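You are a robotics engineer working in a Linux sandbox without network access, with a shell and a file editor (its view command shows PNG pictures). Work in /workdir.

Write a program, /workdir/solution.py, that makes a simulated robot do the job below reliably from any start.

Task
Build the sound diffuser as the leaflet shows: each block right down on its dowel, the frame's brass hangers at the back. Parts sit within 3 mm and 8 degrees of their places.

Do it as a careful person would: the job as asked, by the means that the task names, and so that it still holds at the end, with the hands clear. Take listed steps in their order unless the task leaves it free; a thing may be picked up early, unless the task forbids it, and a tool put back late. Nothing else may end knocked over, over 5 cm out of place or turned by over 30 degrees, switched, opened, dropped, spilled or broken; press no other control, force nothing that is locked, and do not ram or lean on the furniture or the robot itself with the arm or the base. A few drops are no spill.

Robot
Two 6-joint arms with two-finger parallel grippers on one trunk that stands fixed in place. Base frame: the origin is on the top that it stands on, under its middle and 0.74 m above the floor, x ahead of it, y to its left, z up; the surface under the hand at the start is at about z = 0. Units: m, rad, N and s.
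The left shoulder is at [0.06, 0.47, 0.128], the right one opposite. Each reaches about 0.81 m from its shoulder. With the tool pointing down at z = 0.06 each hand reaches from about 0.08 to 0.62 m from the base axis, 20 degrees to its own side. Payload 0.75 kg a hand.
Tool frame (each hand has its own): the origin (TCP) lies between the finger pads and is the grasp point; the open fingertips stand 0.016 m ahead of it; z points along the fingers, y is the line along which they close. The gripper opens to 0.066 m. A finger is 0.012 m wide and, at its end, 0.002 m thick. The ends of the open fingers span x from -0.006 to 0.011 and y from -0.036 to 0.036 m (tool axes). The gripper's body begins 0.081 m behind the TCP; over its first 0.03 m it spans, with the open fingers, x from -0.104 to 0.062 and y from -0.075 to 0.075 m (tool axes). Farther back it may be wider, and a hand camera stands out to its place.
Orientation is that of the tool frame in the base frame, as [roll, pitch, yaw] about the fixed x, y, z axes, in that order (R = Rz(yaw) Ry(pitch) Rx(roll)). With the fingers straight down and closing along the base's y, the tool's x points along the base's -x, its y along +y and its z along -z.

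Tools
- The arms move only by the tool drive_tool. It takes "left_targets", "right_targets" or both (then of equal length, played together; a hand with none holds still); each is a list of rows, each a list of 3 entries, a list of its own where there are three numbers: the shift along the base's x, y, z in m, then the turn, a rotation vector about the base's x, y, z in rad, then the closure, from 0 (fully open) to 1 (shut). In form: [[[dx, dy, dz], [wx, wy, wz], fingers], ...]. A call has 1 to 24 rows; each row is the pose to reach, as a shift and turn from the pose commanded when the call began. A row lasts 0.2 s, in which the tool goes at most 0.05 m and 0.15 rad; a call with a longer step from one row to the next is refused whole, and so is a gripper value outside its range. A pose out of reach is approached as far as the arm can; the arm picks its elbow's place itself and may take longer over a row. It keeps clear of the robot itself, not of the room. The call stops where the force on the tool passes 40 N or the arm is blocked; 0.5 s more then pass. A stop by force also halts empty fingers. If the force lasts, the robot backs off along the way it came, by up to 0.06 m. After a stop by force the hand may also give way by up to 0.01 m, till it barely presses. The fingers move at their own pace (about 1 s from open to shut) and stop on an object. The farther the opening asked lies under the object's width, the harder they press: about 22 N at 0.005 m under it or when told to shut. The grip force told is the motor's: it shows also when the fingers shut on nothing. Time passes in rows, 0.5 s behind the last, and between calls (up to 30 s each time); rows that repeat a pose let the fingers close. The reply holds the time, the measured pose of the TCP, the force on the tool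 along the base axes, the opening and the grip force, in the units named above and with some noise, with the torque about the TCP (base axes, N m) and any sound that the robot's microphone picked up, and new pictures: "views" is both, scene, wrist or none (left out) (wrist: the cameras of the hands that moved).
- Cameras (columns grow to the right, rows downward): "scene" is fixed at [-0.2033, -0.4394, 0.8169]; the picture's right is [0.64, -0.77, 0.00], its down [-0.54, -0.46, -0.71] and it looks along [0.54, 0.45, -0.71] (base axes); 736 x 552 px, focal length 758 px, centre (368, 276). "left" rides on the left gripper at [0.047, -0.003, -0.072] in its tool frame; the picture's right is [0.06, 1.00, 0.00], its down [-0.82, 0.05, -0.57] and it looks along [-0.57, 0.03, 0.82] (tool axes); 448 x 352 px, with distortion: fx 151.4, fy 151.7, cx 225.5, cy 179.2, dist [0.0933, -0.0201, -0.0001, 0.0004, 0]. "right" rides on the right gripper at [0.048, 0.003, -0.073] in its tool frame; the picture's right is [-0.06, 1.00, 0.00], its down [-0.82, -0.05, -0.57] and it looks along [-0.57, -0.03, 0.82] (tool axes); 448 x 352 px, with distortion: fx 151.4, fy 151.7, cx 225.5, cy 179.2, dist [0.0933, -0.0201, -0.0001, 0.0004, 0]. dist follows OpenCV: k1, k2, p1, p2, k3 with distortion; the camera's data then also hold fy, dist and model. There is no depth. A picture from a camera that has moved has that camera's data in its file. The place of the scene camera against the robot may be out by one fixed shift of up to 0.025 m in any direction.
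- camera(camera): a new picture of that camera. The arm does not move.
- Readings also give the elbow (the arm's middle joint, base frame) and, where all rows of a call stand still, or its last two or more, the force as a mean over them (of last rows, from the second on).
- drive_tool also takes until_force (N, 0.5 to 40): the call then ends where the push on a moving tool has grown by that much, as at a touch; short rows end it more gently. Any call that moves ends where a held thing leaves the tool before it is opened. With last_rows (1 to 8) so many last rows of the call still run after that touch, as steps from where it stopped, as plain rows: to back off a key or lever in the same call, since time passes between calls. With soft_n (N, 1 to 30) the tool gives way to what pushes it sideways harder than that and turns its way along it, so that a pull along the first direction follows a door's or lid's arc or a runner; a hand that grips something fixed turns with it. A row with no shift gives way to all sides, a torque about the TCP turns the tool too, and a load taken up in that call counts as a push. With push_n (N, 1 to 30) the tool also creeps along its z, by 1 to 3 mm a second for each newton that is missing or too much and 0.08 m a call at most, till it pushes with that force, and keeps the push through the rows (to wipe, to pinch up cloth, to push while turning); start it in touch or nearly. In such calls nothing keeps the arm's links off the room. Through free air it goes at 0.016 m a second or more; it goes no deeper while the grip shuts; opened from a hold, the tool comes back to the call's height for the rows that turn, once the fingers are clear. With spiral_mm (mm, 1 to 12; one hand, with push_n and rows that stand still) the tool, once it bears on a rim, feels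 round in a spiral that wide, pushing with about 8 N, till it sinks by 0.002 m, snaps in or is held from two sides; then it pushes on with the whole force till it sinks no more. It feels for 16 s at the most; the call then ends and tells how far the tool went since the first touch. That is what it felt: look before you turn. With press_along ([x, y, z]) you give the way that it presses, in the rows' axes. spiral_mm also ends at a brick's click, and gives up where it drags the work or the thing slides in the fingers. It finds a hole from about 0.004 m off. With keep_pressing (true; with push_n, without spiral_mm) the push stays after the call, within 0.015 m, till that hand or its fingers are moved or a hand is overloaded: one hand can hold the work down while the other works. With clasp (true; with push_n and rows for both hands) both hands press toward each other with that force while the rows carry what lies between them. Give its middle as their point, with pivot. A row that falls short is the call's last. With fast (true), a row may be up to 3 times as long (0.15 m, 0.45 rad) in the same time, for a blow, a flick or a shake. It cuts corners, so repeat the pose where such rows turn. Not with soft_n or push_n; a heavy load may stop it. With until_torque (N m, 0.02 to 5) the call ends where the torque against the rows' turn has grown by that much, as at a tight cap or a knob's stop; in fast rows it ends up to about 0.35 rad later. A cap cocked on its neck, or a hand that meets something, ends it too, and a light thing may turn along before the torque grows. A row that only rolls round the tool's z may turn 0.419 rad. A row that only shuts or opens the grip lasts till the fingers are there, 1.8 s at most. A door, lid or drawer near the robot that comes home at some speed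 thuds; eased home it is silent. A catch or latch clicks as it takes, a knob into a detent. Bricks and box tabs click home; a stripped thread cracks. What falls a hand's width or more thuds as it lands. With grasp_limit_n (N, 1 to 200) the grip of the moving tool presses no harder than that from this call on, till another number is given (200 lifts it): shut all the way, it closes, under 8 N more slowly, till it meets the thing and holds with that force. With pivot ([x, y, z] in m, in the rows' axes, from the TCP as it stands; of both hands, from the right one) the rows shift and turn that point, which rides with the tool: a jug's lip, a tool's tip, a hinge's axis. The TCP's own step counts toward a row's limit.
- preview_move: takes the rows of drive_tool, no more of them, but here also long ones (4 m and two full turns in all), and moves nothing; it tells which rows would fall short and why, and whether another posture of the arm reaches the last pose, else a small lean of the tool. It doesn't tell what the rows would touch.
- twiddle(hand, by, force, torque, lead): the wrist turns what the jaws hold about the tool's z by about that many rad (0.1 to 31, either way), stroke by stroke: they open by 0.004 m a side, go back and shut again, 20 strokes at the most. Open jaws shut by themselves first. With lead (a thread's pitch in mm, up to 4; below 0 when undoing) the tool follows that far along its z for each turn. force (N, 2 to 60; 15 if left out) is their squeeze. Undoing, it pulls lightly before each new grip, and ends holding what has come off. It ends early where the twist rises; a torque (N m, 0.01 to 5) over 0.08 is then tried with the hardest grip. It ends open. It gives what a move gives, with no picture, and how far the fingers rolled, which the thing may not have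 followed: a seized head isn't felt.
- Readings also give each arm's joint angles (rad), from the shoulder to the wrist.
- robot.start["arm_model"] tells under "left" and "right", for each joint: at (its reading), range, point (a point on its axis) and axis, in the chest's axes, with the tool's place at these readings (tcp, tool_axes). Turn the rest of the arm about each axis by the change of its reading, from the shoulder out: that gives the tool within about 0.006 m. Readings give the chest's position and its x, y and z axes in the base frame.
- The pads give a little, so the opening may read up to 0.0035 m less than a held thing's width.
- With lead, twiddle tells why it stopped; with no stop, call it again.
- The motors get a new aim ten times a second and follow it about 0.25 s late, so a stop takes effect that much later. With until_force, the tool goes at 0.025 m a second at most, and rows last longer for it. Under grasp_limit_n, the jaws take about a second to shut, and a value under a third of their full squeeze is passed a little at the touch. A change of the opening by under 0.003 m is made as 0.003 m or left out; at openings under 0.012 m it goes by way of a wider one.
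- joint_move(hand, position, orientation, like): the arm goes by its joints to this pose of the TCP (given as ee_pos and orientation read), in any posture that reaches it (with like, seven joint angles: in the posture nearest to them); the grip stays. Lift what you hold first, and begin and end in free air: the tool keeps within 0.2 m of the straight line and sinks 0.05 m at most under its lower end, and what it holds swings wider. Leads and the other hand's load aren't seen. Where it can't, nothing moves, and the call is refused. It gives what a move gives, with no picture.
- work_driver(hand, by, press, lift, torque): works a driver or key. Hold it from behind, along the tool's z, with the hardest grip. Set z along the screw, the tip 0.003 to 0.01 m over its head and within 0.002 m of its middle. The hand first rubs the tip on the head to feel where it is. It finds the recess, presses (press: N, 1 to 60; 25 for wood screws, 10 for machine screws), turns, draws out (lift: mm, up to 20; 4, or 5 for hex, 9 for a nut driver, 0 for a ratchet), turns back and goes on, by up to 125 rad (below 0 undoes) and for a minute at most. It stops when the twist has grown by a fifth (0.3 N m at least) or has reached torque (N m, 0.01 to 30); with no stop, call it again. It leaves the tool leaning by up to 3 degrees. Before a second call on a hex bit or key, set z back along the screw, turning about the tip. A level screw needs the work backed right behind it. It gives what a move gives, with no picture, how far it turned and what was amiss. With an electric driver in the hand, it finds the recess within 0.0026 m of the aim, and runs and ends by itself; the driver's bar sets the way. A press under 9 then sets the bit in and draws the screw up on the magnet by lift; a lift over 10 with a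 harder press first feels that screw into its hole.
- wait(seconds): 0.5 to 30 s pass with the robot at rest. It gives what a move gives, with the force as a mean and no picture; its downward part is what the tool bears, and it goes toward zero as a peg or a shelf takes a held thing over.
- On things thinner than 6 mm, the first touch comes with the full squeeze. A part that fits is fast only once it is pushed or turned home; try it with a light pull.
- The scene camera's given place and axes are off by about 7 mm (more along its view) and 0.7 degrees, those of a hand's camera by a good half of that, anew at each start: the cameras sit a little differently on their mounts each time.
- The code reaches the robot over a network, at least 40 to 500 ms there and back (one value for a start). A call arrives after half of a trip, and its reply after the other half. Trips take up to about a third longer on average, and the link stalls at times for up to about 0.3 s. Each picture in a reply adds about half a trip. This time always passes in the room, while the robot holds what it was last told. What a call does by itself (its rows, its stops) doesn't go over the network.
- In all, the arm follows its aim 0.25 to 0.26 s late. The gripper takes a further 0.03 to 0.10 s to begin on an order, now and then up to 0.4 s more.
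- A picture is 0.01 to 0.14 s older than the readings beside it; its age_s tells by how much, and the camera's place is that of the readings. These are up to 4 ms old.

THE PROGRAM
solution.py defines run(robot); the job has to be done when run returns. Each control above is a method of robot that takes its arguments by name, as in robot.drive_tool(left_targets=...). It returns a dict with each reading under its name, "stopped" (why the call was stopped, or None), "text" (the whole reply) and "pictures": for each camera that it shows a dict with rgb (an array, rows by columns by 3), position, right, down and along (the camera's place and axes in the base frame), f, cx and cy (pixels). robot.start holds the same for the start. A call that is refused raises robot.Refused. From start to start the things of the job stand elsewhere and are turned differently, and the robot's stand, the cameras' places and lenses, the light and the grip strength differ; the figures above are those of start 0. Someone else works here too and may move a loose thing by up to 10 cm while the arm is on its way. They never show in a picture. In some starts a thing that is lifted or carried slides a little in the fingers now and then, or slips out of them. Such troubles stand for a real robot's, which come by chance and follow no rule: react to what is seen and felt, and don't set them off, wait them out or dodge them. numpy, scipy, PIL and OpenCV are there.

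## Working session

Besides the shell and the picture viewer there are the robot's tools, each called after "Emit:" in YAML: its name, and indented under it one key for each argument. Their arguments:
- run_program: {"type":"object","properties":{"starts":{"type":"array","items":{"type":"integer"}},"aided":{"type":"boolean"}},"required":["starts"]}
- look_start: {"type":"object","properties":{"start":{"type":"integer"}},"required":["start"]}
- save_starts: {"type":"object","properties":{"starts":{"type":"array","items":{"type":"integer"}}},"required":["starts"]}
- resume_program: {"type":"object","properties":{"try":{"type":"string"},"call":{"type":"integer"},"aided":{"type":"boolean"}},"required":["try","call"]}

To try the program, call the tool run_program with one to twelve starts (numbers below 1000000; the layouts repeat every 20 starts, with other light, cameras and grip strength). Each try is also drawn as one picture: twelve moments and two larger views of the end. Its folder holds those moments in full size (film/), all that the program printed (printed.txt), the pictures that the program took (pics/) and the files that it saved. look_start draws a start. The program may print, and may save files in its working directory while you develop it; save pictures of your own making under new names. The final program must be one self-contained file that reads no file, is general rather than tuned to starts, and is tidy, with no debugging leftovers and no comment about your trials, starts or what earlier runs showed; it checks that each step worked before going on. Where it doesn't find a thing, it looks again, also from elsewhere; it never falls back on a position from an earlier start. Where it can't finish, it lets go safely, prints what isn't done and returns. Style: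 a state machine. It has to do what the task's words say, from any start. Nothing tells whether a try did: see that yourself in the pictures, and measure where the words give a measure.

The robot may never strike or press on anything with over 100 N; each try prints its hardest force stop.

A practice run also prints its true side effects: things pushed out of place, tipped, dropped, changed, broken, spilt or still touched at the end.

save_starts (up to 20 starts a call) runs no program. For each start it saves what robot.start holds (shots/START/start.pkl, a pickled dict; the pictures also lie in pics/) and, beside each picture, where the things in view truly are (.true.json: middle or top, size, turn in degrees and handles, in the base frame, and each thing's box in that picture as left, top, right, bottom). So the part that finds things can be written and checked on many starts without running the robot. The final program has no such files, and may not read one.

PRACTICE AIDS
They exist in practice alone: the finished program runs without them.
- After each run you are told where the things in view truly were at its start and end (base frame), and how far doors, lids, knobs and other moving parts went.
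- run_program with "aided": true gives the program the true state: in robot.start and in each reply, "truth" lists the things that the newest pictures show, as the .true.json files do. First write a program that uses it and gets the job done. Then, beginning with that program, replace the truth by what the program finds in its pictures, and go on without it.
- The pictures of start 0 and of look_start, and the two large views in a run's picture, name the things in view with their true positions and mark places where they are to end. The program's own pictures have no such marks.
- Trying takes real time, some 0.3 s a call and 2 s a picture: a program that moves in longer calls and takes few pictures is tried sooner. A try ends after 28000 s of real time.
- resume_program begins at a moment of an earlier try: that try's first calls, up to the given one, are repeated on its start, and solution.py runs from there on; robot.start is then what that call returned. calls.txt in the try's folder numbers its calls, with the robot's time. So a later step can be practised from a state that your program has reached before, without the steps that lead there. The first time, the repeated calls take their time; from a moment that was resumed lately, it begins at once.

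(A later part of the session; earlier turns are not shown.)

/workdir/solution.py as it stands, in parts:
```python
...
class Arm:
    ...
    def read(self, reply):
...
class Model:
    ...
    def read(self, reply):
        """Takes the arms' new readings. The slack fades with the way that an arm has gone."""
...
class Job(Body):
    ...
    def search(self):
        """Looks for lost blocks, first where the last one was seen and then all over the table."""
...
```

```bash
cd /workdir && python3 build.py final && awk 'length>120' solution.py; wc -l solution.py; python3 - <<'EOF'
import ast, re, collections
src=open('/workdir/solution.py').read(); t=ast.parse(src)
words=collections.Counter(re.findall(r'[A-Za-z_][A-Za-z_0-9]*', src))
defs=[]
for n in ast.walk(t):
    if isinstance(n,(ast.FunctionDef,ast.ClassDef)): defs.append(n.name)
    if isinstance(n,ast.Name) and isinstance(n.ctx,ast.Store): defs.append(n.id)
    if isinstance(n,ast.Attribute) and isinstance(n.ctx,ast.Store): defs.append(n.attr)
print('once only:',[d for d in set(defs) if words[d]<2])
# unused locals and arguments
for f in ast.walk(t):
    if isinstance(f,ast.FunctionDef):
        loads={n.id for n in ast.walk(f) if isinstance(n,ast.Name) and isinstance(n.ctx,ast.Load)}
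        stores={n.id for n in ast.walk(f) if isinstance(n,ast.Name) and isinstance(n.ctx,ast.Store)}|{a.arg for a in f.args.args}
        u=stores-loads-{'_','self'}
        if u: print(f.name,u)
print([l for l in src.split('\n') if re.search(r'truth|open\(|pickle|trial|start \d|debug|TODO|earlier run', l)])
EOF
sed -n '150,260p' src/10_things.py; cat src/20_picture.py
```

```text
2378 solution.py
once only: []
[]
                ring = rectangle((HALF, HALF), block.length, 0.02)
                rings.append((ring[0] + foot, ring[1]))
                points += list(ring[0] * (0.6, 0.6, 1) + foot)
                colours += [block.kind] * len(ring[0])
            else:
                points += [foot + UP * (DOWEL - 0.002)] * 3 + [foot + (0.014, 0.014, 0)]
                colours += [WOOD] * 3 + [GREY]
        lines = np.vstack([ring[0] for ring in rings]), np.vstack([ring[1] for ring in rings])
        return ((*lines, np.tile(UP, (len(lines[0]), 2, 1))),
                (np.array(points), np.tile(UP, (len(points), 1)), np.array(colours)))


def cast(things, origin, targets):
    """Casts rays through the targets. Gives for each ray the share of the way to its first hit, the
    number of the thing that it hits (or -1) and a label of the face."""
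    nearest = np.full(len(targets), np.inf)
    owners = np.full(len(targets), -1)
    faces = np.zeros(len(targets), int)
    rays = targets - origin
    directions = unit(rays)
    for number, thing in enumerate(things):
        back = inverse(thing.pose)
        start = carry(back, origin)
        for low, high in thing.boxes:
            middle = ((low + high) / 2 - start) @ back[:3, :3]
            near = np.flatnonzero((directions @ middle) ** 2 > middle @ middle - length(high - low) ** 2 / 4)
            local = rays[near] @ back[:3, :3].T + 1e-12
            first, second = (low - start) / local, (high - start) / local
            entries = np.minimum(first, second)
            entry, axis = entries.max(1), entries.argmax(1)
            hit = (entry > 0) & (entry < np.maximum(first, second).min(1)) & (entry < nearest[near])
            near, entry, axis = near[hit], entry[hit], axis[hit]
            plane = np.where(start[axis] < low[axis], low[axis], high[axis])
            nearest[near], owners[near] = entry, number
            faces[near] = (number + 1) * 100000 + axis * 10000 + np.round(plane * 1e4).astype(int)
    return nearest, owners, faces


def distance(points, at, boxes):
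    """The least distance of the points from boxes that are given in the axes of a pose; below 0 inside."""
    low, high = np.transpose(boxes, (1, 0, 2))
    beyond = abs(carry(inverse(at), points)[:, None] - (low + high) / 2) - (high - low) / 2
    return (length(np.maximum(beyond, 0)) + np.minimum(beyond.max(-1), 0)).min()


# ---------------------------------------------------------------- pictures

def within(value, low, high, softness):
    """1 between the bounds, falling softly to 0 outside them."""
    return np.clip(1 - np.maximum(low - value, value - high) / softness, 0, 1)


def table_colour(rgb):
    """The colour of the bare table in a picture that shows much of it."""
    pixels = cv2.blur(rgb.astype(np.float32), (3, 3)).reshape(-1, 3) + 4
    red, blue = np.log(pixels[:, 0] / pixels[:, 1]), np.log(pixels[:, 2] / pixels[:, 1])
    bright = (pixels[:, 1] > np.percentile(pixels[:, 1], 60)) & (red > -0.1) & (red < 0.4) & (blue > -0.75)
    return np.median(pixels[bright & (blue < np.percentile(blue[bright], 70))], axis=0)


class Picture:
    """A hand camera's picture with its lens, its edge strengths and a map of each colour."""

    def __init__(self, data, table):
        raw = data["rgb"].astype(np.float32)
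        self.rgb = cv2.GaussianBlur(raw, (0, 0), 0.6)
        self.size = np.array(raw.shape[1::-1])
        self.focal = np.array([data["f"], data.get("fy", data["f"])])
        self.centre = np.array([data["cx"], data["cy"]])
        self.lens = np.array(data.get("dist", np.zeros(5)))
        smooth = cv2.GaussianBlur(raw, (0, 0), 1.0) + 4
        relative = np.log(smooth / table)
        red, blue = relative[..., 0] - relative[..., 1], relative[..., 2] - relative[..., 1]
        value = np.exp(relative[..., 1])
        shade = np.maximum(0, 0.65 - value)     # bare wood is warmer in the shade
        self.colours = np.dstack([
            within(red, -0.07, 0.09 + 0.45 * shade, 0.06) * within(blue, -0.32, 0.02, 0.07)
            * within(value, 0.2, 9, 0.1),
            within(red, 0.26, 2, 0.1) * within(blue, -2, -0.2, 0.14),
            within(red, -3, -0.4, 0.15),
            within(red, 0.08, 0.5, 0.08) * within(blue, -0.2, 0.2, 0.12) * within(value, 0, 0.6, 0.15),
            within(red, -0.25, 0.02, 0.06) * within(blue, 0.1, 0.5, 0.07),
            np.ones_like(red)]).astype(np.float32)
        self.scale = (np.sqrt(cv2.GaussianBlur(raw.mean(2), (0, 0), 2.5) + 10) * 1.2).astype(np.float32)
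        self.light = np.minimum(value, 1)
        self.table = within(red, -0.07, 0.09, 0.06) * within(blue, -0.3, 0.04, 0.07) * within(value, 0.35, 9, 0.1)
        self.brass = within(red, -0.02, 0.3, 0.08) * within(blue, -3, -0.45, 0.15)
        self.paper = within(red, -0.25, 0.0, 0.06) * within(blue, 0.1, 0.5, 0.07) * within(value, 0.6, 9, 0.1)
        self.edge_maps = {}
        self.covered = np.zeros(raw.shape[:2], np.uint8)
        self.camera = np.eye(4)

    def project(self, points):
        """The pixels of points in base axes, and whether they lie in the picture."""
        local = (points - self.camera[:3, 3]) @ self.camera[:3, :3]
        depth = np.maximum(local[..., 2], 1e-4)
        x, y = local[..., 0] / depth, local[..., 1] / depth
        square = np.minimum(x * x + y * y, 3.2)
        k1, k2, p1, p2, k3 = self.lens
        radial = 1 + square * (k1 + square * (k2 + square * k3))
        pixels = np.stack([x * radial + 2 * p1 * x * y + p2 * (square + 2 * x * x),
                           y * radial + p1 * (square + 2 * y * y) + 2 * p2 * x * y], -1) * self.focal + self.centre
        return pixels, (square < 3.2) & (pixels > 3).all(-1) & (pixels < self.size - 4).all(-1)

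    def at(self, image, pixels, *channel):
        """The values of a map at the nearest pixels."""
        index = (np.clip(pixels, 0, self.size - 1) + 0.5).astype(int)
        return image[(index[..., 1], index[..., 0], *channel)]

    def across(self, points, directions):
        """For points on edges: pixel, whether it is in view, and the edge's normal in the picture."""
        pixels, inside = self.project(points)
        tangents = unit(self.project(points + directions * 1e-4)[0] - pixels)
        return pixels, inside, np.stack([-tangents[..., 1], tangents[..., 0]], -1)

    def peaks(self, pixels, normals, reach):
        """Looks across edges. Gives for each the offsets (px) and the strengths (0 to 1) of the steps."""
        offsets = np.arange(-np.ceil(reach) - 2, np.ceil(reach) + 2.1, 0.5)
        line = pixels[:, None] + offsets[:, None] * normals[:, None]
        sideways = (normals[:, ::-1] * (1, -1))[:, None]
        profile = sum(cv2.remap(self.rgb, (line + k * sideways).astype(np.float32), None, cv2.INTER_LINEAR,
                                borderMode=cv2.BORDER_REPLICATE) for k in (-1, 0, 1)) / 3
        step = length(profile[:, 4:] + profile[:, 3:-1] - profile[:, 1:-3] - profile[:, :-4]) / 2
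        before, here, after = step[:, :-2], step[:, 1:-1], step[:, 2:]
        fine = np.clip(0.25 * (before - after) / (before - 2 * here + after - 1e-6), -0.3, 0.3)
        contrast = here / self.at(self.scale, line[:, 3:-3])
        strength = np.where((here > before) & (here >= after), contrast ** 3 / (contrast ** 3 + 0.8), 0)
        return offsets[3:-3] + fine, strength

    def strength(self, pixels, normals, blur):
        """How much of an edge with the given normal there is near each pixel (0 to 1)."""
        if blur not in self.edge_maps:
            dx, dy = (cv2.Sobel(self.rgb, -1, *order) / self.scale[..., None] / 4 for order in ((1, 0), (0, 1)))
            xx, yy, xy = (dx * dx).sum(2), (dy * dy).sum(2), (dx * dy).sum(2)
            tensor = np.dstack([xx - yy, 2 * xy]) / (xx + yy + 1)[..., None]
            self.edge_maps[blur] = cv2.GaussianBlur(tensor, (0, 0), blur) * blur
        tensor, x, y = self.at(self.edge_maps[blur], pixels), normals[..., 0], normals[..., 1]
        return np.clip(1.6 * (tensor[..., 0] * (x * x - y * y) + tensor[..., 1] * 2 * x * y), 0, 1)

    def spots(self):
        """The pixels of small spots that are lighter and warmer than what lies round them."""
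        warmth = np.log(self.rgb + 4) @ np.array([2, 0, -1], np.float32)
        peak = cv2.GaussianBlur(warmth, (0, 0), 1.5) - cv2.medianBlur(cv2.GaussianBlur(warmth, (0, 0), 4.0), 5)
        return np.argwhere((peak == cv2.dilate(peak, np.ones((9, 9)))) & (peak > 0.05))[:, ::-1]

    def cover(self, outline):
        """Marks what lies behind an outline of points in base axes as hidden."""
        points = np.vstack([np.linspace(a, b, 12) for a, b in zip(outline, outline[1:])])
        pixels, inside = self.project(points)
        pixels = pixels[inside]
        side = 0 if pixels[0, 0] < self.centre[0] else self.size[0]
        bottom = self.size[1]
        polygon = np.vstack([(side, pixels[0, 1]), pixels, (pixels[-1, 0], bottom), (side, bottom)])
        cv2.fillPoly(self.covered, [polygon.round().astype(np.int32)], 1)
        cv2.polylines(self.covered, [polygon.round().astype(np.int32)], True, 1, 9)


class Edges:
    """Points on the visible edges of one thing, and the steps in the picture near each."""

    def __init__(self, thing, picture, points, pixels, normals, sides):
        self.thing, self.pixels, self.normals, self.sides = thing, pixels, normals, sides
        slopes = np.stack([((picture.project(points + axis * 1e-5)[0] - pixels) * normals).sum(1) * 1e5
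                           for axis in np.eye(3)], -1)
        self.rows = np.c_[slopes, np.cross(points, slopes)]
        self.middle = points.mean(0)
        self.offsets = self.strengths = self.motion = self.doubt = None

    def measure(self, picture, reach):
        self.offsets, self.strengths = picture.peaks(self.pixels, self.normals, reach)
        for sign, colours in zip((-1, 1), self.sides):
            beside = self.pixels[:, None] + (self.offsets + 2.2 * sign)[..., None] * self.normals[:, None]
            self.strengths = self.strengths * (0.3 + 0.7 * picture.at(picture.colours, beside, colours[:, None]))

    def nearest(self, expected, width):
        """The mean offset of the steps near the expected offsets, and how sure each is (0 to 1)."""
        weights = self.strengths * np.exp(-0.5 * ((self.offsets - expected[:, None]) / width[:, None]) ** 2)
        total = weights.sum(1)
        return (weights * self.offsets).sum(1) / (total + 1e-9), total / (total + 0.15)

    def match(self):
        """The share of the points that lie on a step of the right colours."""
        return np.minimum(1, 2.5 * (self.strengths * (abs(self.offsets) < 1.0)).max(1)).mean()


def plain_edges(thing, things, picture, held):
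    """The points on a thing's edges that the picture should show, clear of all other edges."""
    eye = picture.camera[:3, 3]
    points, directions = carry(thing.pose, thing.edges[0]), thing.edges[1] @ thing.pose[:3, :3].T
    pixels, keep, normals = picture.across(points, directions)
    keep &= length(np.cross(unit(points - eye), directions)) > 0.12
    if not held:
        keep &= picture.at(picture.covered, pixels) == 0
    points, directions, pixels, normals = points[keep], directions[keep], pixels[keep], normals[keep]
    sideways = unit(np.cross(points - eye, directions)) * 1e-4
    sideways /= ((picture.project(points + sideways)[0] - pixels) * normals).sum(1)[:, None]
    targets = points + np.array([-2.6, -0.05, 0.05, 2.6])[:, None, None] * sideways
    shares, owners, faces = (part.reshape(4, -1) for part in cast(things, eye, targets.reshape(-1, 3)))
    keep = ((faces[0] == faces[1]) & (faces[2] == faces[3]) & (faces[1] != faces[2])
            & (abs(shares[1:3].min(0) - 1) < 0.01) & (owners[1:3] == things.index(thing)).any(0))
    colours = np.array([other.colour for other in things] + [ANY])
    return points[keep], pixels[keep], normals[keep], colours[owners[1:3, keep]]


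def dowel_edges(frame, things, picture):
    """The points on the outlines of the free dowels that the picture should show."""
    feet = np.array([cell_place(cell) for cell in CELLS])
    points = carry(frame.pose, feet[:, None] + frame.dowel)
    pixels, inside = picture.project(points)
    lean = pixels[:, -32:].mean(1) - pixels[:, :32].mean(1)
    angles = np.arctan2(lean[:, 1], lean[:, 0])[:, None] + np.arange(8) * np.pi / 4
    normals = np.stack([np.cos(angles), np.sin(angles)], -1)
    index = np.arange(len(feet))[:, None], np.einsum("dkc,dvc->dkv", normals, pixels).argmax(2)
    points, pixels, normals = points[index].reshape(-1, 3), pixels[index].reshape(-1, 2), normals.reshape(-1, 2)
    keep = inside[index].ravel() & (picture.at(picture.covered, pixels) == 0)
    keep &= cast(things, picture.camera[:3, 3], points)[0] > 0.995
    return points[keep], pixels[keep], normals[keep], np.tile([[WOOD], [ANY]], keep.sum())


def finger_outlines(opening, points=FINGER):
    """The outlines of both fingers in tool axes."""
    return [(points + (0, opening / 2, 0)) * (1, sign, 1) for sign in (-1, 1)]


def finger_lines(arm):
    """Points on the outlines of an arm's fingers, and the outline's direction at each, in base axes."""
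    lines = [along(outline[k], outline[k + 1], count) for outline in finger_outlines(arm.opening)
             for k, count in enumerate((16, 3, 20))]
    points, directions = (np.vstack(part) for part in zip(*lines))
    return carry(arm.pose, points), directions @ arm.pose[:3, :3].T


def finger_edges(arm, picture):
    points, directions = finger_lines(arm)
    pixels, keep, normals = picture.across(points, directions)
    return points[keep], pixels[keep], normals[keep], np.full((2, keep.sum()), ANY)
```

```bash
cd /workdir && cat src/40_filter.py src/50_search.py
```

```text
# ---------------------------------------------------------------- the filter

SLACK = spread(0.0011, 0.2 * DEG)
SURE = 0.62                     # a thing is where it is thought to be if that share of its edges shows
FAIR = 0.5                      # the share that will do for one that is kept in view, as in the hand's shadow


def agreement(found):
    """The share of all these edges' points that the picture shows. Very few points count for less."""
    counts = np.array([len(edges.rows) for edges in found])
    return counts @ [edges.match() for edges in found] / max(counts.sum(), 20)


class Model:
    """All that is known of the arms and the things, with one covariance of its errors."""

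    def __init__(self, arms):
        self.arms = arms
        self.frame = Frame()
        self.blocks = [Block(kind) for row in LEAFLET for kind in row]
        self.fixtures = [Fixture(pose(), box(0.05, 0.05, 0, 0.12), box(0.03, 0.03, 0, 0.3))] + [
            Fixture(upright(*arm.shoulder[:2], 0, 0), box(0.1, 0.1, 0, 0.02), box(0.055, 0.055, 0, 0.17))
            for arm in arms]
        self.covariance = np.zeros((0, 0))
        for thing in [self.frame] + self.blocks:
            thing.slot = self.new_slot(np.zeros(6))
        for arm in arms:
            view = arm.mount[:3, 2]
            arm.slots = self.new_slot([0.025] * 6 + [0.02] * 3), self.new_slot(SLACK), self.new_slot(
                spread(0.003, 0.4 * DEG))
            shift = arm.slots[2][:3]
            self.covariance[np.ix_(shift, shift)] += np.outer(view, view) * 0.007 ** 2

    @property
    def things(self):
        """The things whose place is known."""
        return [thing for thing in [self.frame] + self.blocks if thing.local is not None]

    @property
    def lost(self):
        return [block for block in self.blocks if block.local is None]

    @property
    def loose(self):
        """The blocks that are known to be neither in the frame nor in a hand."""
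        return [block for block in self.blocks if block.local is not None and block.parent is None]

    def new_slot(self, deviations):
        count = len(self.covariance)
        self.covariance = np.pad(self.covariance, (0, len(deviations)))
        slot = np.arange(count, len(self.covariance))
        self.covariance[slot, slot] = np.square(deviations)
        return slot

    def put(self, thing, parent, local, deviations):
        """Enters a thing at a pose in its parent's axes, and forgets what was known of it."""
        self.covariance[thing.slot] = 0
        self.covariance[:, thing.slot] = 0
        self.covariance[thing.slot, thing.slot] = np.square(deviations)
        thing.parent, thing.local = parent, local

    def seat(self, block, cell, at):
        """Enters a block as sitting in a cell of the frame, at a pose in base axes."""
        self.put(block, self.frame, inverse(self.frame.pose) @ at, spread(0.001, 1 * DEG))
        self.frame.seated[cell] = block

    def lose(self, block):
        self.put(block, None, None, np.zeros(6))
        self.frame.seated = {cell: other for cell, other in self.frame.seated.items() if other is not block}

    def loosen(self, thing, deviations):
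        steps = thing.steps(deviations)
        self.covariance[np.ix_(thing.slot, thing.slot)] += steps.T @ steps

    def read(self, reply):
        """Takes the arms' new readings. The slack fades with the way that an arm has gone."""
        for arm in self.arms:
            before = arm.pose
            arm.read(reply)
            way = gap(arm.pose, before)
            kept = np.exp(-length(way[:3]) / 0.25 - length(way[3:]) / 2.0)
            slot = arm.slots[1]
            arm.slack = arm.slack * kept
            self.covariance[slot] *= kept
            self.covariance[:, slot] *= kept
            self.covariance[slot, slot] += (1 - kept ** 2) * SLACK ** 2
            arm.refresh()

    def motion(self, item):
        """Maps a change of the filter's numbers to the step of an arm's tool or of a thing."""
        matrix = np.zeros((6, len(self.covariance)))
        if isinstance(item, Arm):
            about = twist_map(np.eye(3), item.pose[:3, 3])
            matrix[:, item.slots[0]] = about @ item.true_chain(item.joints)[1] @ item.loads(item.joints)
            matrix[:, item.slots[1]] = about
        elif item.parent is None:
            matrix[:, item.slot] = twist_map(np.eye(3), item.place)
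        else:
            matrix = self.motion(item.parent)
            matrix[:, item.slot] = twist_map(item.parent.pose[:3, :3], item.place)
        return matrix

    def saved(self):
        return ([(arm.errors, arm.slack, arm.mount) for arm in self.arms],
                [(thing.parent, thing.local) for thing in [self.frame] + self.blocks], self.covariance.copy())

    def restore(self, saved, change=None):
        """Sets all estimates to saved ones, plus a change of the filter's numbers."""
        if change is None:
            change = np.zeros(len(self.covariance))
        for arm, (errors, slack, mount) in zip(self.arms, saved[0]):
            arm.errors, arm.slack = errors + change[arm.slots[0]], slack + change[arm.slots[1]]
            arm.mount = nudged(mount, change[arm.slots[2]])
            arm.refresh()
        for thing, (parent, local) in zip([self.frame] + self.blocks, saved[1]):
            thing.parent, thing.local = parent, None if local is None else nudged(local, change[thing.slot])
        self.covariance = saved[2].copy()

    def aim(self, arm, picture):
        """Gives the picture its camera's pose and marks what the hand hides."""
        picture.camera = arm.camera
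        picture.covered[:] = 0
        picture.covered[-45:] = 1
        for outline in finger_outlines(arm.opening, np.vstack([FINGER[0] + (0, 0.05, 0), FINGER])):
            picture.cover(carry(arm.pose, outline))

    def seeing(self, arm):
        """Like motion, for the arm's camera."""
        matrix = self.motion(arm)
        matrix[:, arm.slots[2]] = twist_map(arm.pose[:3, :3], arm.camera[:3, 3])
        return matrix

    def sight(self, arm, thing, seen):
        """Takes in that a search has seen a thing at a pose, as the camera's present place would have it."""
        corners = np.array(list(itertools.product(*zip(*thing.boxes[0]))))
        rays = unit(carry(inverse(arm.camera) @ seen, corners))
        saved, change = self.saved(), np.zeros(len(self.covariance))
        for _ in range(4):
            points = carry(thing.pose, corners)
            offsets = points - arm.camera[:3, 3]
            rows = np.vstack([(np.eye(3) - np.outer(unit(offset), unit(offset))) / length(offset)
                              @ np.c_[np.eye(3), np.cross(np.eye(3), point).T]
                              for offset, point in zip(offsets, points)]) @ (self.motion(thing) - self.seeing(arm))
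            gains = [np.linalg.solve(rows @ self.covariance @ rows.T + noise ** 2 * np.eye(len(rows)),
                                     rows @ self.covariance).T for noise in (0.004, 0.025)]
            change = gains[0] @ ((rays @ arm.camera[:3, :3].T - unit(offsets)).ravel() + rows @ change)
            self.restore(saved, change)
        self.covariance = self.covariance - gains[1] @ rows @ self.covariance

    def edges(self, arm, picture, subjects):
        """The edges that the picture should show of the subjects: things, or the arm for its fingers."""
        self.aim(arm, picture)
        things, found, seeing = self.things, [], self.seeing(arm)
        for subject in subjects:
            if subject is arm:
                parts = finger_edges(arm, picture)
            else:
                parts = plain_edges(subject, things, picture, subject.parent is arm)
            if subject is self.frame:
                more = dowel_edges(subject, things, picture)
                parts = [np.concatenate(pair, axis) for pair, axis in zip(zip(parts, more), (0, 0, 0, 1))]
            if len(parts[0]) >= 8:
                edges = Edges(subject, picture, *parts)
                edges.motion = self.motion(subject) - seeing
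                rows = edges.rows @ edges.motion
                edges.doubt = np.sqrt(((rows @ self.covariance) * rows).sum(1))
                found.append(edges)
        return found

    def measured(self, arm, picture, subjects):
        """The subjects' edges with the steps that the picture shows right at them."""
        found = self.edges(arm, picture, subjects)
        for edges in found:
            edges.measure(picture, 2)
        return found

    def support(self, arm, picture, thing):
        """How much the picture speaks for a thing's pose: edge points that show count for it, others against."""
        return sum(len(edges.rows) * (edges.match() - 0.4) for edges in self.measured(arm, picture, thing.parts))

    def fit(self, arm, picture, subjects, widest=6.0):
        """Moves the estimates till the subjects' edges lie on the picture's. The search across the edges
        narrows from their uncertainty to under a pixel. Gives the edges and the new covariance."""
        saved, count = self.saved(), len(self.covariance)
        change, gain = np.zeros(count), np.eye(count)
        for narrowing in ((1.3, 1.0, 0.75), (0.55, 0.4, 0.3), (0.2, 0.1, 0.0)):
            found, drawn = self.edges(arm, picture, subjects), change
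            for edges in found:
                edges.doubt = np.minimum(edges.doubt, widest)
                edges.measure(picture, 2.5 + 2.5 * narrowing[0] * edges.doubt.max())
            for share in narrowing:
                information, pull = np.zeros((count, count)), np.zeros(count)
                for edges in found:
                    expected = edges.rows @ (edges.motion @ (change - drawn))
                    width = np.hypot(0.6, share * edges.doubt)
                    offsets, sure = edges.nearest(expected, width)
                    weighted = edges.rows.T * (sure / (0.8 * width) ** 2)
                    own = weighted @ edges.rows
                    about = twist_map(np.eye(3), edges.middle)
                    damping = np.linalg.inv(np.eye(6) + own @ about * spread(0.00012, 0.08 * DEG) ** 2 @ about.T)
                    information += edges.motion.T @ damping @ own @ edges.motion
                    pull += edges.motion.T @ damping @ weighted @ (offsets - expected)
                gain = np.linalg.inv(np.eye(count) + self.covariance @ information)
                change = gain @ self.covariance @ (information @ change + pull)
            self.restore(saved, change)
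        covariance = gain @ self.covariance
        return self.measured(arm, picture, subjects), (covariance + covariance.T) / 2

    def confirm(self, arm, picture, thing, widest):
        """Fits one thing alone, with all that sits in it. Gives the share of its edges that the picture shows."""
        found, self.covariance = self.fit(arm, picture, [arm] if thing is arm else thing.parts, widest)
        return agreement(found)

    def watch(self, arm, picture):
        """Takes in a picture. Things that it does not show where they should be are left as they were."""
        subjects = [thing for thing in self.things if thing.parent in (None, self.frame, arm)]
        if arm.opening > 0.045 and not any(thing.parent is arm for thing in subjects):
            subjects.append(arm)
        tries, saved = [], self.saved()
        for looseness in (0, 3):
            self.restore(saved)
            self.covariance[arm.slots[1], arm.slots[1]] += (looseness * SLACK) ** 2
            before = self.saved()
            found, covariance = self.fit(arm, picture, subjects)
            share = agreement([edges for edges in found if arm not in (edges.thing, edges.thing.parent)])
            tries.append((share - 0.03 * looseness, before, self.saved(), found, covariance))
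            if share > 0.7:
                break
        _, before, after, found, covariance = max(tries, key=lambda each: each[0])
        self.restore(after)
        framed = [edges for edges in found if self.frame in (edges.thing, edges.thing.parent)]
        amiss = [edges for edges in found if edges.match() < 0.45 or edges in framed and agreement(framed) < FAIR]
        if amiss:
            self.restore(before)
            found, covariance = self.fit(arm, picture, [edges.thing for edges in found if edges not in amiss])
        self.covariance = covariance
        for thing in self.things:
            thing.match = None
        for edges in found + amiss:
            if edges.thing is not arm and len(edges.rows) >= 12:
                edges.thing.match = edges.match()
        self.frame.match = agreement(framed) if sum(len(edges.rows) for edges in framed) >= 40 else None
        return found + amiss


# ---------------------------------------------------------------- searching

def upright_poses(places, z, yaws):
    """A stack of upright poses: each of the places at each of the yaws."""
    poses = np.tile(np.array([upright(0, 0, z, yaw) for yaw in yaws]), (len(places), 1, 1))
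    poses[:, :2, 3] = np.repeat(places, len(yaws), axis=0)
    return poses


def grid(middle, reach, step):
    offsets = np.arange(-reach, reach + step / 2, step)
    return np.stack(np.meshgrid(offsets, offsets), -1).reshape(-1, 2) + middle[:2]


def ratings(thing, poses, picture, blur, others=()):
    """How well the picture's colours and edges agree with a thing at each of many poses (0 to 1)."""
    (points, directions, faces), (spots, normals, colours) = thing.marks()
    eye, result = picture.camera[:3, 3], np.zeros(len(poses))

    def shown(marks, pixels, inside):
        clear = cast(others, eye, marks.reshape(-1, 3))[0].reshape(inside.shape) > 1 if others else True
        return inside & clear & (picture.at(picture.covered, pixels) == 0)

    for first in range(0, len(poses), 2000):
        index = np.arange(first, min(first + 2000, len(poses)))
        axes, places = poses[index, :3, :3].transpose(0, 2, 1), poses[index, None, :3, 3]
        local_eye = (eye - places) @ poses[index, :3, :3]
        marks = spots @ axes + places
        pixels, inside = picture.project(marks)
        facing = np.maximum(0, (unit(local_eye - spots) * normals).sum(-1) - 0.1)
        weights = facing * shown(marks, pixels, inside)
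        colour = (weights * picture.at(picture.colours, pixels, colours)).sum(1) / (
            0.8 * weights.sum(1) + 0.2 * facing.sum(1) + 1e-6)
        good = colour > 0.5
        marks = points @ axes[good] + places[good]
        pixels, inside, across = picture.across(marks, directions @ axes[good])
        facing = (((local_eye[good] - points)[:, :, None] * faces).sum(-1) > 0).any(-1)
        weights = facing & shown(marks, pixels, inside)
        edge = (weights * picture.strength(pixels, across, blur)).sum(1) / (
            0.7 * weights.sum(1) + 0.3 * facing.sum(1) + 1e-6)
        result[index[good]] = colour[good] * edge
    return result


def polished(thing, start, picture, others, steps):
    """Climbs from a pose to the best rated one near it, by ever smaller random steps."""
< truncated lines 294-296 >
...normal(size=(200, 6)) @ steps * scale]
        poses = np.tile(start, (len(moves), 1, 1))
        poses[:, :3, :3] = Rotation.from_rotvec(moves[:, 3:]).as_matrix() @ start[:3, :3]
        poses[:, :3, 3] += moves[:, :3]
        rated = ratings(thing, poses, picture, blur, others)
        start, rating = poses[rated.argmax()], rated.max()
    return start, rating


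def on_dowels(start, picture):
    """Moves a pose of the bare frame till its dowels lie on the small light spots near them."""
    feet = np.array([cell_place(cell) + UP * 0.011 for cell in CELLS])
    firmness = np.diag(1 / spread(0.02, 0.06))
    for reach in (9, 9, 7, 5, 4, 3):
        points = carry(start, feet)
        pixels, inside = picture.project(points)
        offsets = picture.spots() - pixels[:, None]
        offsets = offsets[np.arange(len(feet)), length(offsets).argmin(1)]
        weights = inside * np.exp(-(length(offsets) / reach) ** 2)
        slopes = np.stack([picture.project(carry(nudged(start, step * 1e-5), feet))[0] - pixels
                           for step in np.eye(6)], -1) * 1e5
        start = nudged(start, np.linalg.lstsq(np.r_[(slopes * weights[:, None, None]).reshape(-1, 6), firmness],
                                              np.r_[(offsets * weights[:, None]).ravel(), np.zeros(6)], rcond=None)[0])
    return start


def best_poses(poses, rated, count, spacing, least):
    """The best rated poses that lie apart from each other."""
    rated, best = rated.copy(), []
    while len(best) < count and len(rated) and rated.max() > least:
        best.append(poses[rated.argmax()])
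        rated[length(poses[:, :3, 3] - best[-1][:3, 3]) < spacing] = 0
    return best


def find_fingers(model, arm, pictures):
    """Finds where the camera sits on the hand from the outline of the open fingers. They have inner edges too,
    so the outline is told by the light beside it, and in more than one picture. The first is the present one."""
    points, directions = finger_lines(arm)
    outwards = np.repeat([-2.5, 2.5], len(points) // 2)[:, None]
    sideways, deep = np.arange(-0.009, 0.0091, 0.001), np.arange(-0.021, 0.0211, 0.0015)
    shifts = np.array(list(itertools.product(sideways, sideways, deep))) @ arm.mount[:3, :3].T
    rated = np.zeros(len(shifts))
    for picture in pictures:
        picture.camera = arm.camera
        pixels, _, normals = picture.across(points - (shifts @ arm.pose[:3, :3].T)[:, None], directions)
        outside, inside = (picture.at(picture.light, pixels + sign * outwards * normals) for sign in (1, -1))
        rated += (picture.strength(pixels, normals, 1.8) + outside - inside).mean(1)
    arm.mount = nudged(arm.mount, np.r_[shifts[rated.argmax()], 0, 0, 0])
    model.confirm(arm, pictures[0], arm, 1.5)


def frame_sightings(frame, picture, middle, reach, yaws, others):
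    """The poses near the given place at which the picture may show the frame, the best first."""
    poses = upright_poses(grid(middle, reach, 0.006), 0, yaws)
    starts = best_poses(poses, ratings(frame, poses, picture, 2.5, others), 5, 0.02, 0.05)
    steps = np.diag(spread((0.004, 0.004, 0.009), 0.04))
    found = [polished(frame, start, picture, others, steps) for start in starts]
    found = [seen for seen, rating in sorted(found, key=lambda item: -item[1])[:3] if rating > 0.25]
    return found if frame.seated else found + [on_dowels(seen, picture) for seen in found]


def hanger_votes(frame, picture):
    """How much brass the picture shows behind the frame's +y side and behind its -y side."""
    patch = np.array(list(itertools.product(np.arange(0.055, 0.095, 0.002), np.arange(0.074, 0.1, 0.002), [0.003])))
    votes = []
    for side in (1, -1):
        pixels, inside = picture.project(carry(frame.pose, np.r_[patch * (1, side, 1), patch * (-1, side, 1)]))
        votes.append((picture.at(picture.brass, pixels) * inside).mean())
    return np.array(votes)


def find_leaflet(model, picture):
    """Finds the foot of the leaflet, which leans on its stand behind the frame, and enters it as an obstacle."""
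    xs = np.arange(0.115, 0.4, 0.004) + model.frame.place[0]
    ys = np.arange(-0.4, 0.4, 0.01) + model.frame.place[1]
    pixels, inside = picture.project(np.stack([*np.meshgrid(xs, ys), np.zeros((len(ys), len(xs)))], -1))
    white = cv2.blur(picture.at(picture.paper, pixels) * inside, (5, 1)) > 0.55
    feet = np.c_[xs[white.argmax(1)], ys][white.any(1)]
    best = feet[:0]
    for a, b in itertools.combinations(feet[::3], 2):
        slope = (b[0] - a[0]) / (b[1] - a[1])
        near = feet[abs(feet[:, 0] - a[0] - slope * (feet[:, 1] - a[1])) < 0.008]
        best = near if len(near) > len(best) and abs(slope) < 0.5 else best
    if len(best) >= 12:
        line, middle = np.polyfit(best[:, 1], best[:, 0], 1), (best[0, 1] + best[-1, 1]) / 2
        half = max(0.21, 0.42 - (best[-1, 1] - best[0, 1]) / 2)
        foot = upright(np.polyval(line, middle), middle, 0, -np.arctan(line[0])) @ pose(turn((0, 30 * DEG, 0)))
        model.fixtures.append(Fixture(foot @ pose(None, (0.045, 0, 0)), box(0.05, half, 0, 0.3)))
    return len(best) >= 12


def overlapping(block, at, others):
    """Whether a block at this pose would stand in another thing."""
    points = carry(at, np.array([(x, y, block.length * z) for x in (-0.014, 0, 0.014) for y in (-0.014, 0, 0.014)
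                                 for z in (0.2, 0.5, 0.8)]))
    return any(distance(points, other.pose, other.boxes) < 0 for other in others)


def standing_sightings(kind, picture, middle, reach, others):
    """The poses near the given place at which the picture may show an upright block, with ratings."""
    block, places = Block(kind), grid(middle, reach, 0.005)
    tops = np.c_[places, np.full(len(places), TRAY_Z + block.length)]
    pixels, keep = picture.project(tops)
    keep &= (picture.at(picture.colours, pixels, kind) > 0.5) & (picture.at(picture.covered, pixels) == 0)
    keep &= cast(others, picture.camera[:3, 3], tops)[0] > 1
    poses = upright_poses(places[keep], TRAY_Z, np.arange(6) * 15 * DEG)
    starts = best_poses(poses, ratings(block, poses, picture, 1.8, others), 8, 0.02, 0.2)
    steps = np.diag(spread((0.003, 0.003, 0.002), (0, 0, 0.1)))
    return [(*polished(block, start, picture, others, steps), kind) for start in starts]


def find_frame(model, arm, picture, yaws):
    """Looks for the frame round where it should be, or ahead of the camera. Gives whether it is found."""
    frame, saved, best = model.frame, model.saved(), (0.72, None)
    new = frame.local is None
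    middle = arm.camera[:3, 3] + (0.06, 0, 0) if new else frame.place
    others = [block for block in model.things[1:] if block.parent is not frame]
    for seen in frame_sightings(frame, picture, middle, 0.13, yaws, others):
        if new:
            model.put(frame, None, upright(*seen[:2, 3], 0, yaw_of(seen)), spread((0, 0, 2e-4), (1e-4, 1e-4, 0)))
        if new or arm.registered:
            model.loosen(frame, spread((0.1, 0.1, 0), (0, 0, 1)))
        model.sight(arm, frame, seen)
        best = max(best, (model.confirm(arm, picture, frame, 2.5), model.saved()), key=lambda item: item[0])
        model.restore(saved)
        model.aim(arm, picture)
    if best[1]:
        model.restore(best[1])
        arm.registered = True
    return best[1] is not None


def find_near(model, arm, picture, thing, leeway):
    """Looks for a thing that has shifted a little; the leeway is in its parent's axes. Gives whether it has found
    a pose that fits plainly better than the present one."""
    saved, before = model.saved(), model.support(arm, picture, thing)
    others = [other for other in model.things if other not in thing.parts]
    axes = np.eye(3) if thing.parent is None else thing.parent.pose[:3, :3]
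    seen = polished(thing, thing.pose, picture, others, thing.steps(leeway) @ np.kron(np.eye(2), axes.T))[0]
    model.loosen(thing, 2 * leeway)
    model.sight(arm, thing, seen)
    found = model.confirm(arm, picture, thing, 2.5) > SURE and model.support(arm, picture, thing) > 1.1 * before + 1.5
    if not found:
        model.restore(saved)
    return found


def find_standing(model, arm, picture, middle, reach):
    """Looks for the lost blocks as upright ones, the plainest first. Gives the blocks that it found."""
    found = []
    for least in (0.6, 0.45, 0.35):
        model.aim(arm, picture)
        kinds = {block.kind for block in model.lost}
        others = model.things + model.fixtures
        sightings = [each for kind in kinds for each in standing_sightings(kind, picture, middle, reach, others)]
        for seen, rating, kind in sorted(sightings, key=lambda item: -item[1]):
            block = next((block for block in model.lost if block.kind == kind), None)
            if rating < least or block is None or overlapping(block, seen, model.things + model.fixtures):
                continue
            saved = model.saved()
            model.put(block, None, upright(*seen[:2, 3], TRAY_Z, yaw_of(seen)),
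                      spread((0.03, 0.03, 0.0015), (0.002, 0.002, 0.1)))
            model.sight(arm, block, seen)
            if model.confirm(arm, picture, block, 2.0) > 0.68:
                found.append(block)
            else:
                model.restore(saved)
    return found


def flat_turns():
    """The rotations of a block that stands or lies flat."""
    return ([turn(UP * yaw * DEG) for yaw in range(0, 90, 15)]
            + [turn(UP * yaw * DEG) @ turn((0, np.pi / 2, 0)) for yaw in range(0, 180, 12)])


def tilted_turns():
    """The rotations of a block that leans on something."""
    return [turn(UP * yaw) @ turn((0, tilt * DEG, 0)) @ turn(UP * (roll * DEG - yaw * (tilt < 30)))
            for tilt, count in ((18, 6), (36, 12), (54, 16), (72, 18), (90, 18))
            for yaw in np.arange(count) * 2 * np.pi / count for roll in (0, 22.5, 45, 67.5)
            if tilt < 90 or roll and yaw < np.pi]


def resting_poses(block, room, middle, reach):
    """Poses of a block that has come to rest near a place: flat ones all over, tilted ones near other things."""
    step, rim = 0.005, 12
    count = round(reach / step) + rim
    places = grid(middle, count * step, step).reshape(2 * count + 1, -1, 2)
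    relief = np.maximum(room.heights(places.reshape(-1, 2)), TRAY_Z / 2).reshape(places.shape[:2])
    near = np.ones((2 * round(block.length / 2 / step) + 5,) * 2)
    uneven = cv2.dilate(relief, near) - cv2.erode(relief, near) > 0.008
    rows, columns = np.mgrid[rim:len(places) - rim, rim:len(places) - rim].reshape(2, -1)
    core = np.array([HALF, HALF, block.length / 2]) - 0.004
    skin = lattice(*[(-half, half, round(half / 0.004) + 1) for half in core])
    skin, poses = skin[(abs(skin) > core - 1e-6).any(1)], []
    for rotations, keep in ((flat_turns(), slice(None)), (tilted_turns(), uneven[rows, columns])):
        row, column = rows[keep], columns[keep]
        for rotation in rotations:
            points = skin @ rotation.T
            x, y = np.round(points[:, :2] / step).astype(int).T
            z = (relief[row[:, None] + y, column[:, None] + x] - points[:, 2]).max(1, initial=0) + 0.004
            poses.append(np.tile(pose(rotation), (len(z), 1, 1)))
            poses[-1][:, :3, 3] = np.c_[places[row, column], z] - rotation[:, 2] * block.length / 2
    return np.concatenate(poses)


def fallen_sightings(model, picture, kind, middle, reach):
    """The poses near the given place at which the picture may show a block in any position, the best first."""
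    block, others, eye = Block(kind), model.things + model.fixtures, picture.camera[:3, 3]
    poses = resting_poses(block, Room(model), middle, reach)
    for share in (0.5, 0.15, 0.85):
        points = poses[:, :3, 3] + poses[:, :3, 2] * block.length * share
        pixels, keep = picture.project(points)
        keep &= picture.at(picture.colours, pixels, kind) > 0.5
        if share == 0.5:
            keep &= picture.at(picture.covered, pixels) == 0
            owners = cast(others, eye, points[keep])[1]
            keep[keep] = np.array([other.colour != kind for other in others] + [True])[owners]
        poses = poses[keep]
    poses = poses[np.argsort(-ratings(block, poses, picture, 2.2))[:3000]]
    rated, starts = ratings(block, poses, picture, 2.2, others), []
    for _ in range(10):
        if rated.max(initial=0) > 0.2:
            starts.append(poses[rated.argmax()])
            ends = [poses[:, :3, 3] + poses[:, :3, 2] * block.length * share for share in (0, 1)]
            rated[sum(length(end - end[rated.argmax()]) for end in ends) < 0.02] = 0
    found = []
    for seen in starts:
        for size in (1.0, 0.5):
            seen, rating = polished(block, seen, picture, others, size * np.diag(spread(0.003, 0.08)))
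        if not overlapping(block, seen, others):
            found.append((seen, rating))
    return sorted(found, key=lambda item: -item[1])


def suspects(model, picture, kind):
    """The places at which a picture from above may show a lost block of a kind, the likeliest first."""
    places = []
    for seen, rating in fallen_sightings(model, picture, kind, picture.camera[:3, 3] + (0.06, 0, 0), 0.15):
        place = carry(seen, UP * LENGTHS[kind] / 2)
        if rating > 0.4 and all(length(place - other) > 0.035 for other in places):
            places.append(place)
    return places[:3]


def find_fallen(model, arm, picture, block, place):
    """Looks afresh for a block in any position close to a place. Gives whether it is found."""
    before = model.saved()
    model.lose(block)
    saved, best = model.saved(), (0.68, None)
    model.aim(arm, picture)
    for seen, _ in fallen_sightings(model, picture, block.kind, place, 0.035)[:5]:
        model.put(block, None, seen, spread(0.005, 0.08))
        best = max(best, (model.confirm(arm, picture, block, 2.5), model.saved()), key=lambda item: item[0])
        model.restore(saved)
    model.restore(best[1] or before)
    return best[1] is not None


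def shows_hole(model, picture, end):
    """Whether the picture shows a hole in the end of a block at this pose; None if that end doesn't show."""
    eye, angles = picture.camera[:3, 3], np.arange(12) * np.pi / 6
    circle = np.c_[np.cos(angles), np.sin(angles), 0 * angles]
    middles = lattice((-0.002, 0.002, 3), (-0.002, 0.002, 3), (0, 0, 1))
    points = carry(end, middles[:, None] + np.r_[circle * 0.0015, circle * 0.0075]).reshape(-1, 3)
    pixels, shown = picture.project(points)
    shown &= (cast(model.things, eye, points)[0] > 0.99) & (picture.at(picture.covered, pixels) == 0)
    slant = unit(eye - end[:3, 3]) @ -end[:3, 2]
    if not shown.all() or slant * 2 * DOWEL_RADIUS * picture.focal[0] / length(eye - end[:3, 3]) < 3:
        return None
    light = picture.at(picture.rgb, pixels).sum(1).reshape(len(middles), 2, -1)
    return (light[:, 0].mean(1) < 0.75 * np.percentile(light[:, 1], 25, axis=1)).any()
```

```bash
cd /workdir && cp solution.py final_v3.py && md5sum solution.py && tail -5 solution.py
```

```text
98d48186b861f65346e5b6138393b30a  solution.py
        print("The diffuser is built." if self.inspected else "The diffuser has not passed the last look.")


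def run(robot):
    Job(robot).run()
```

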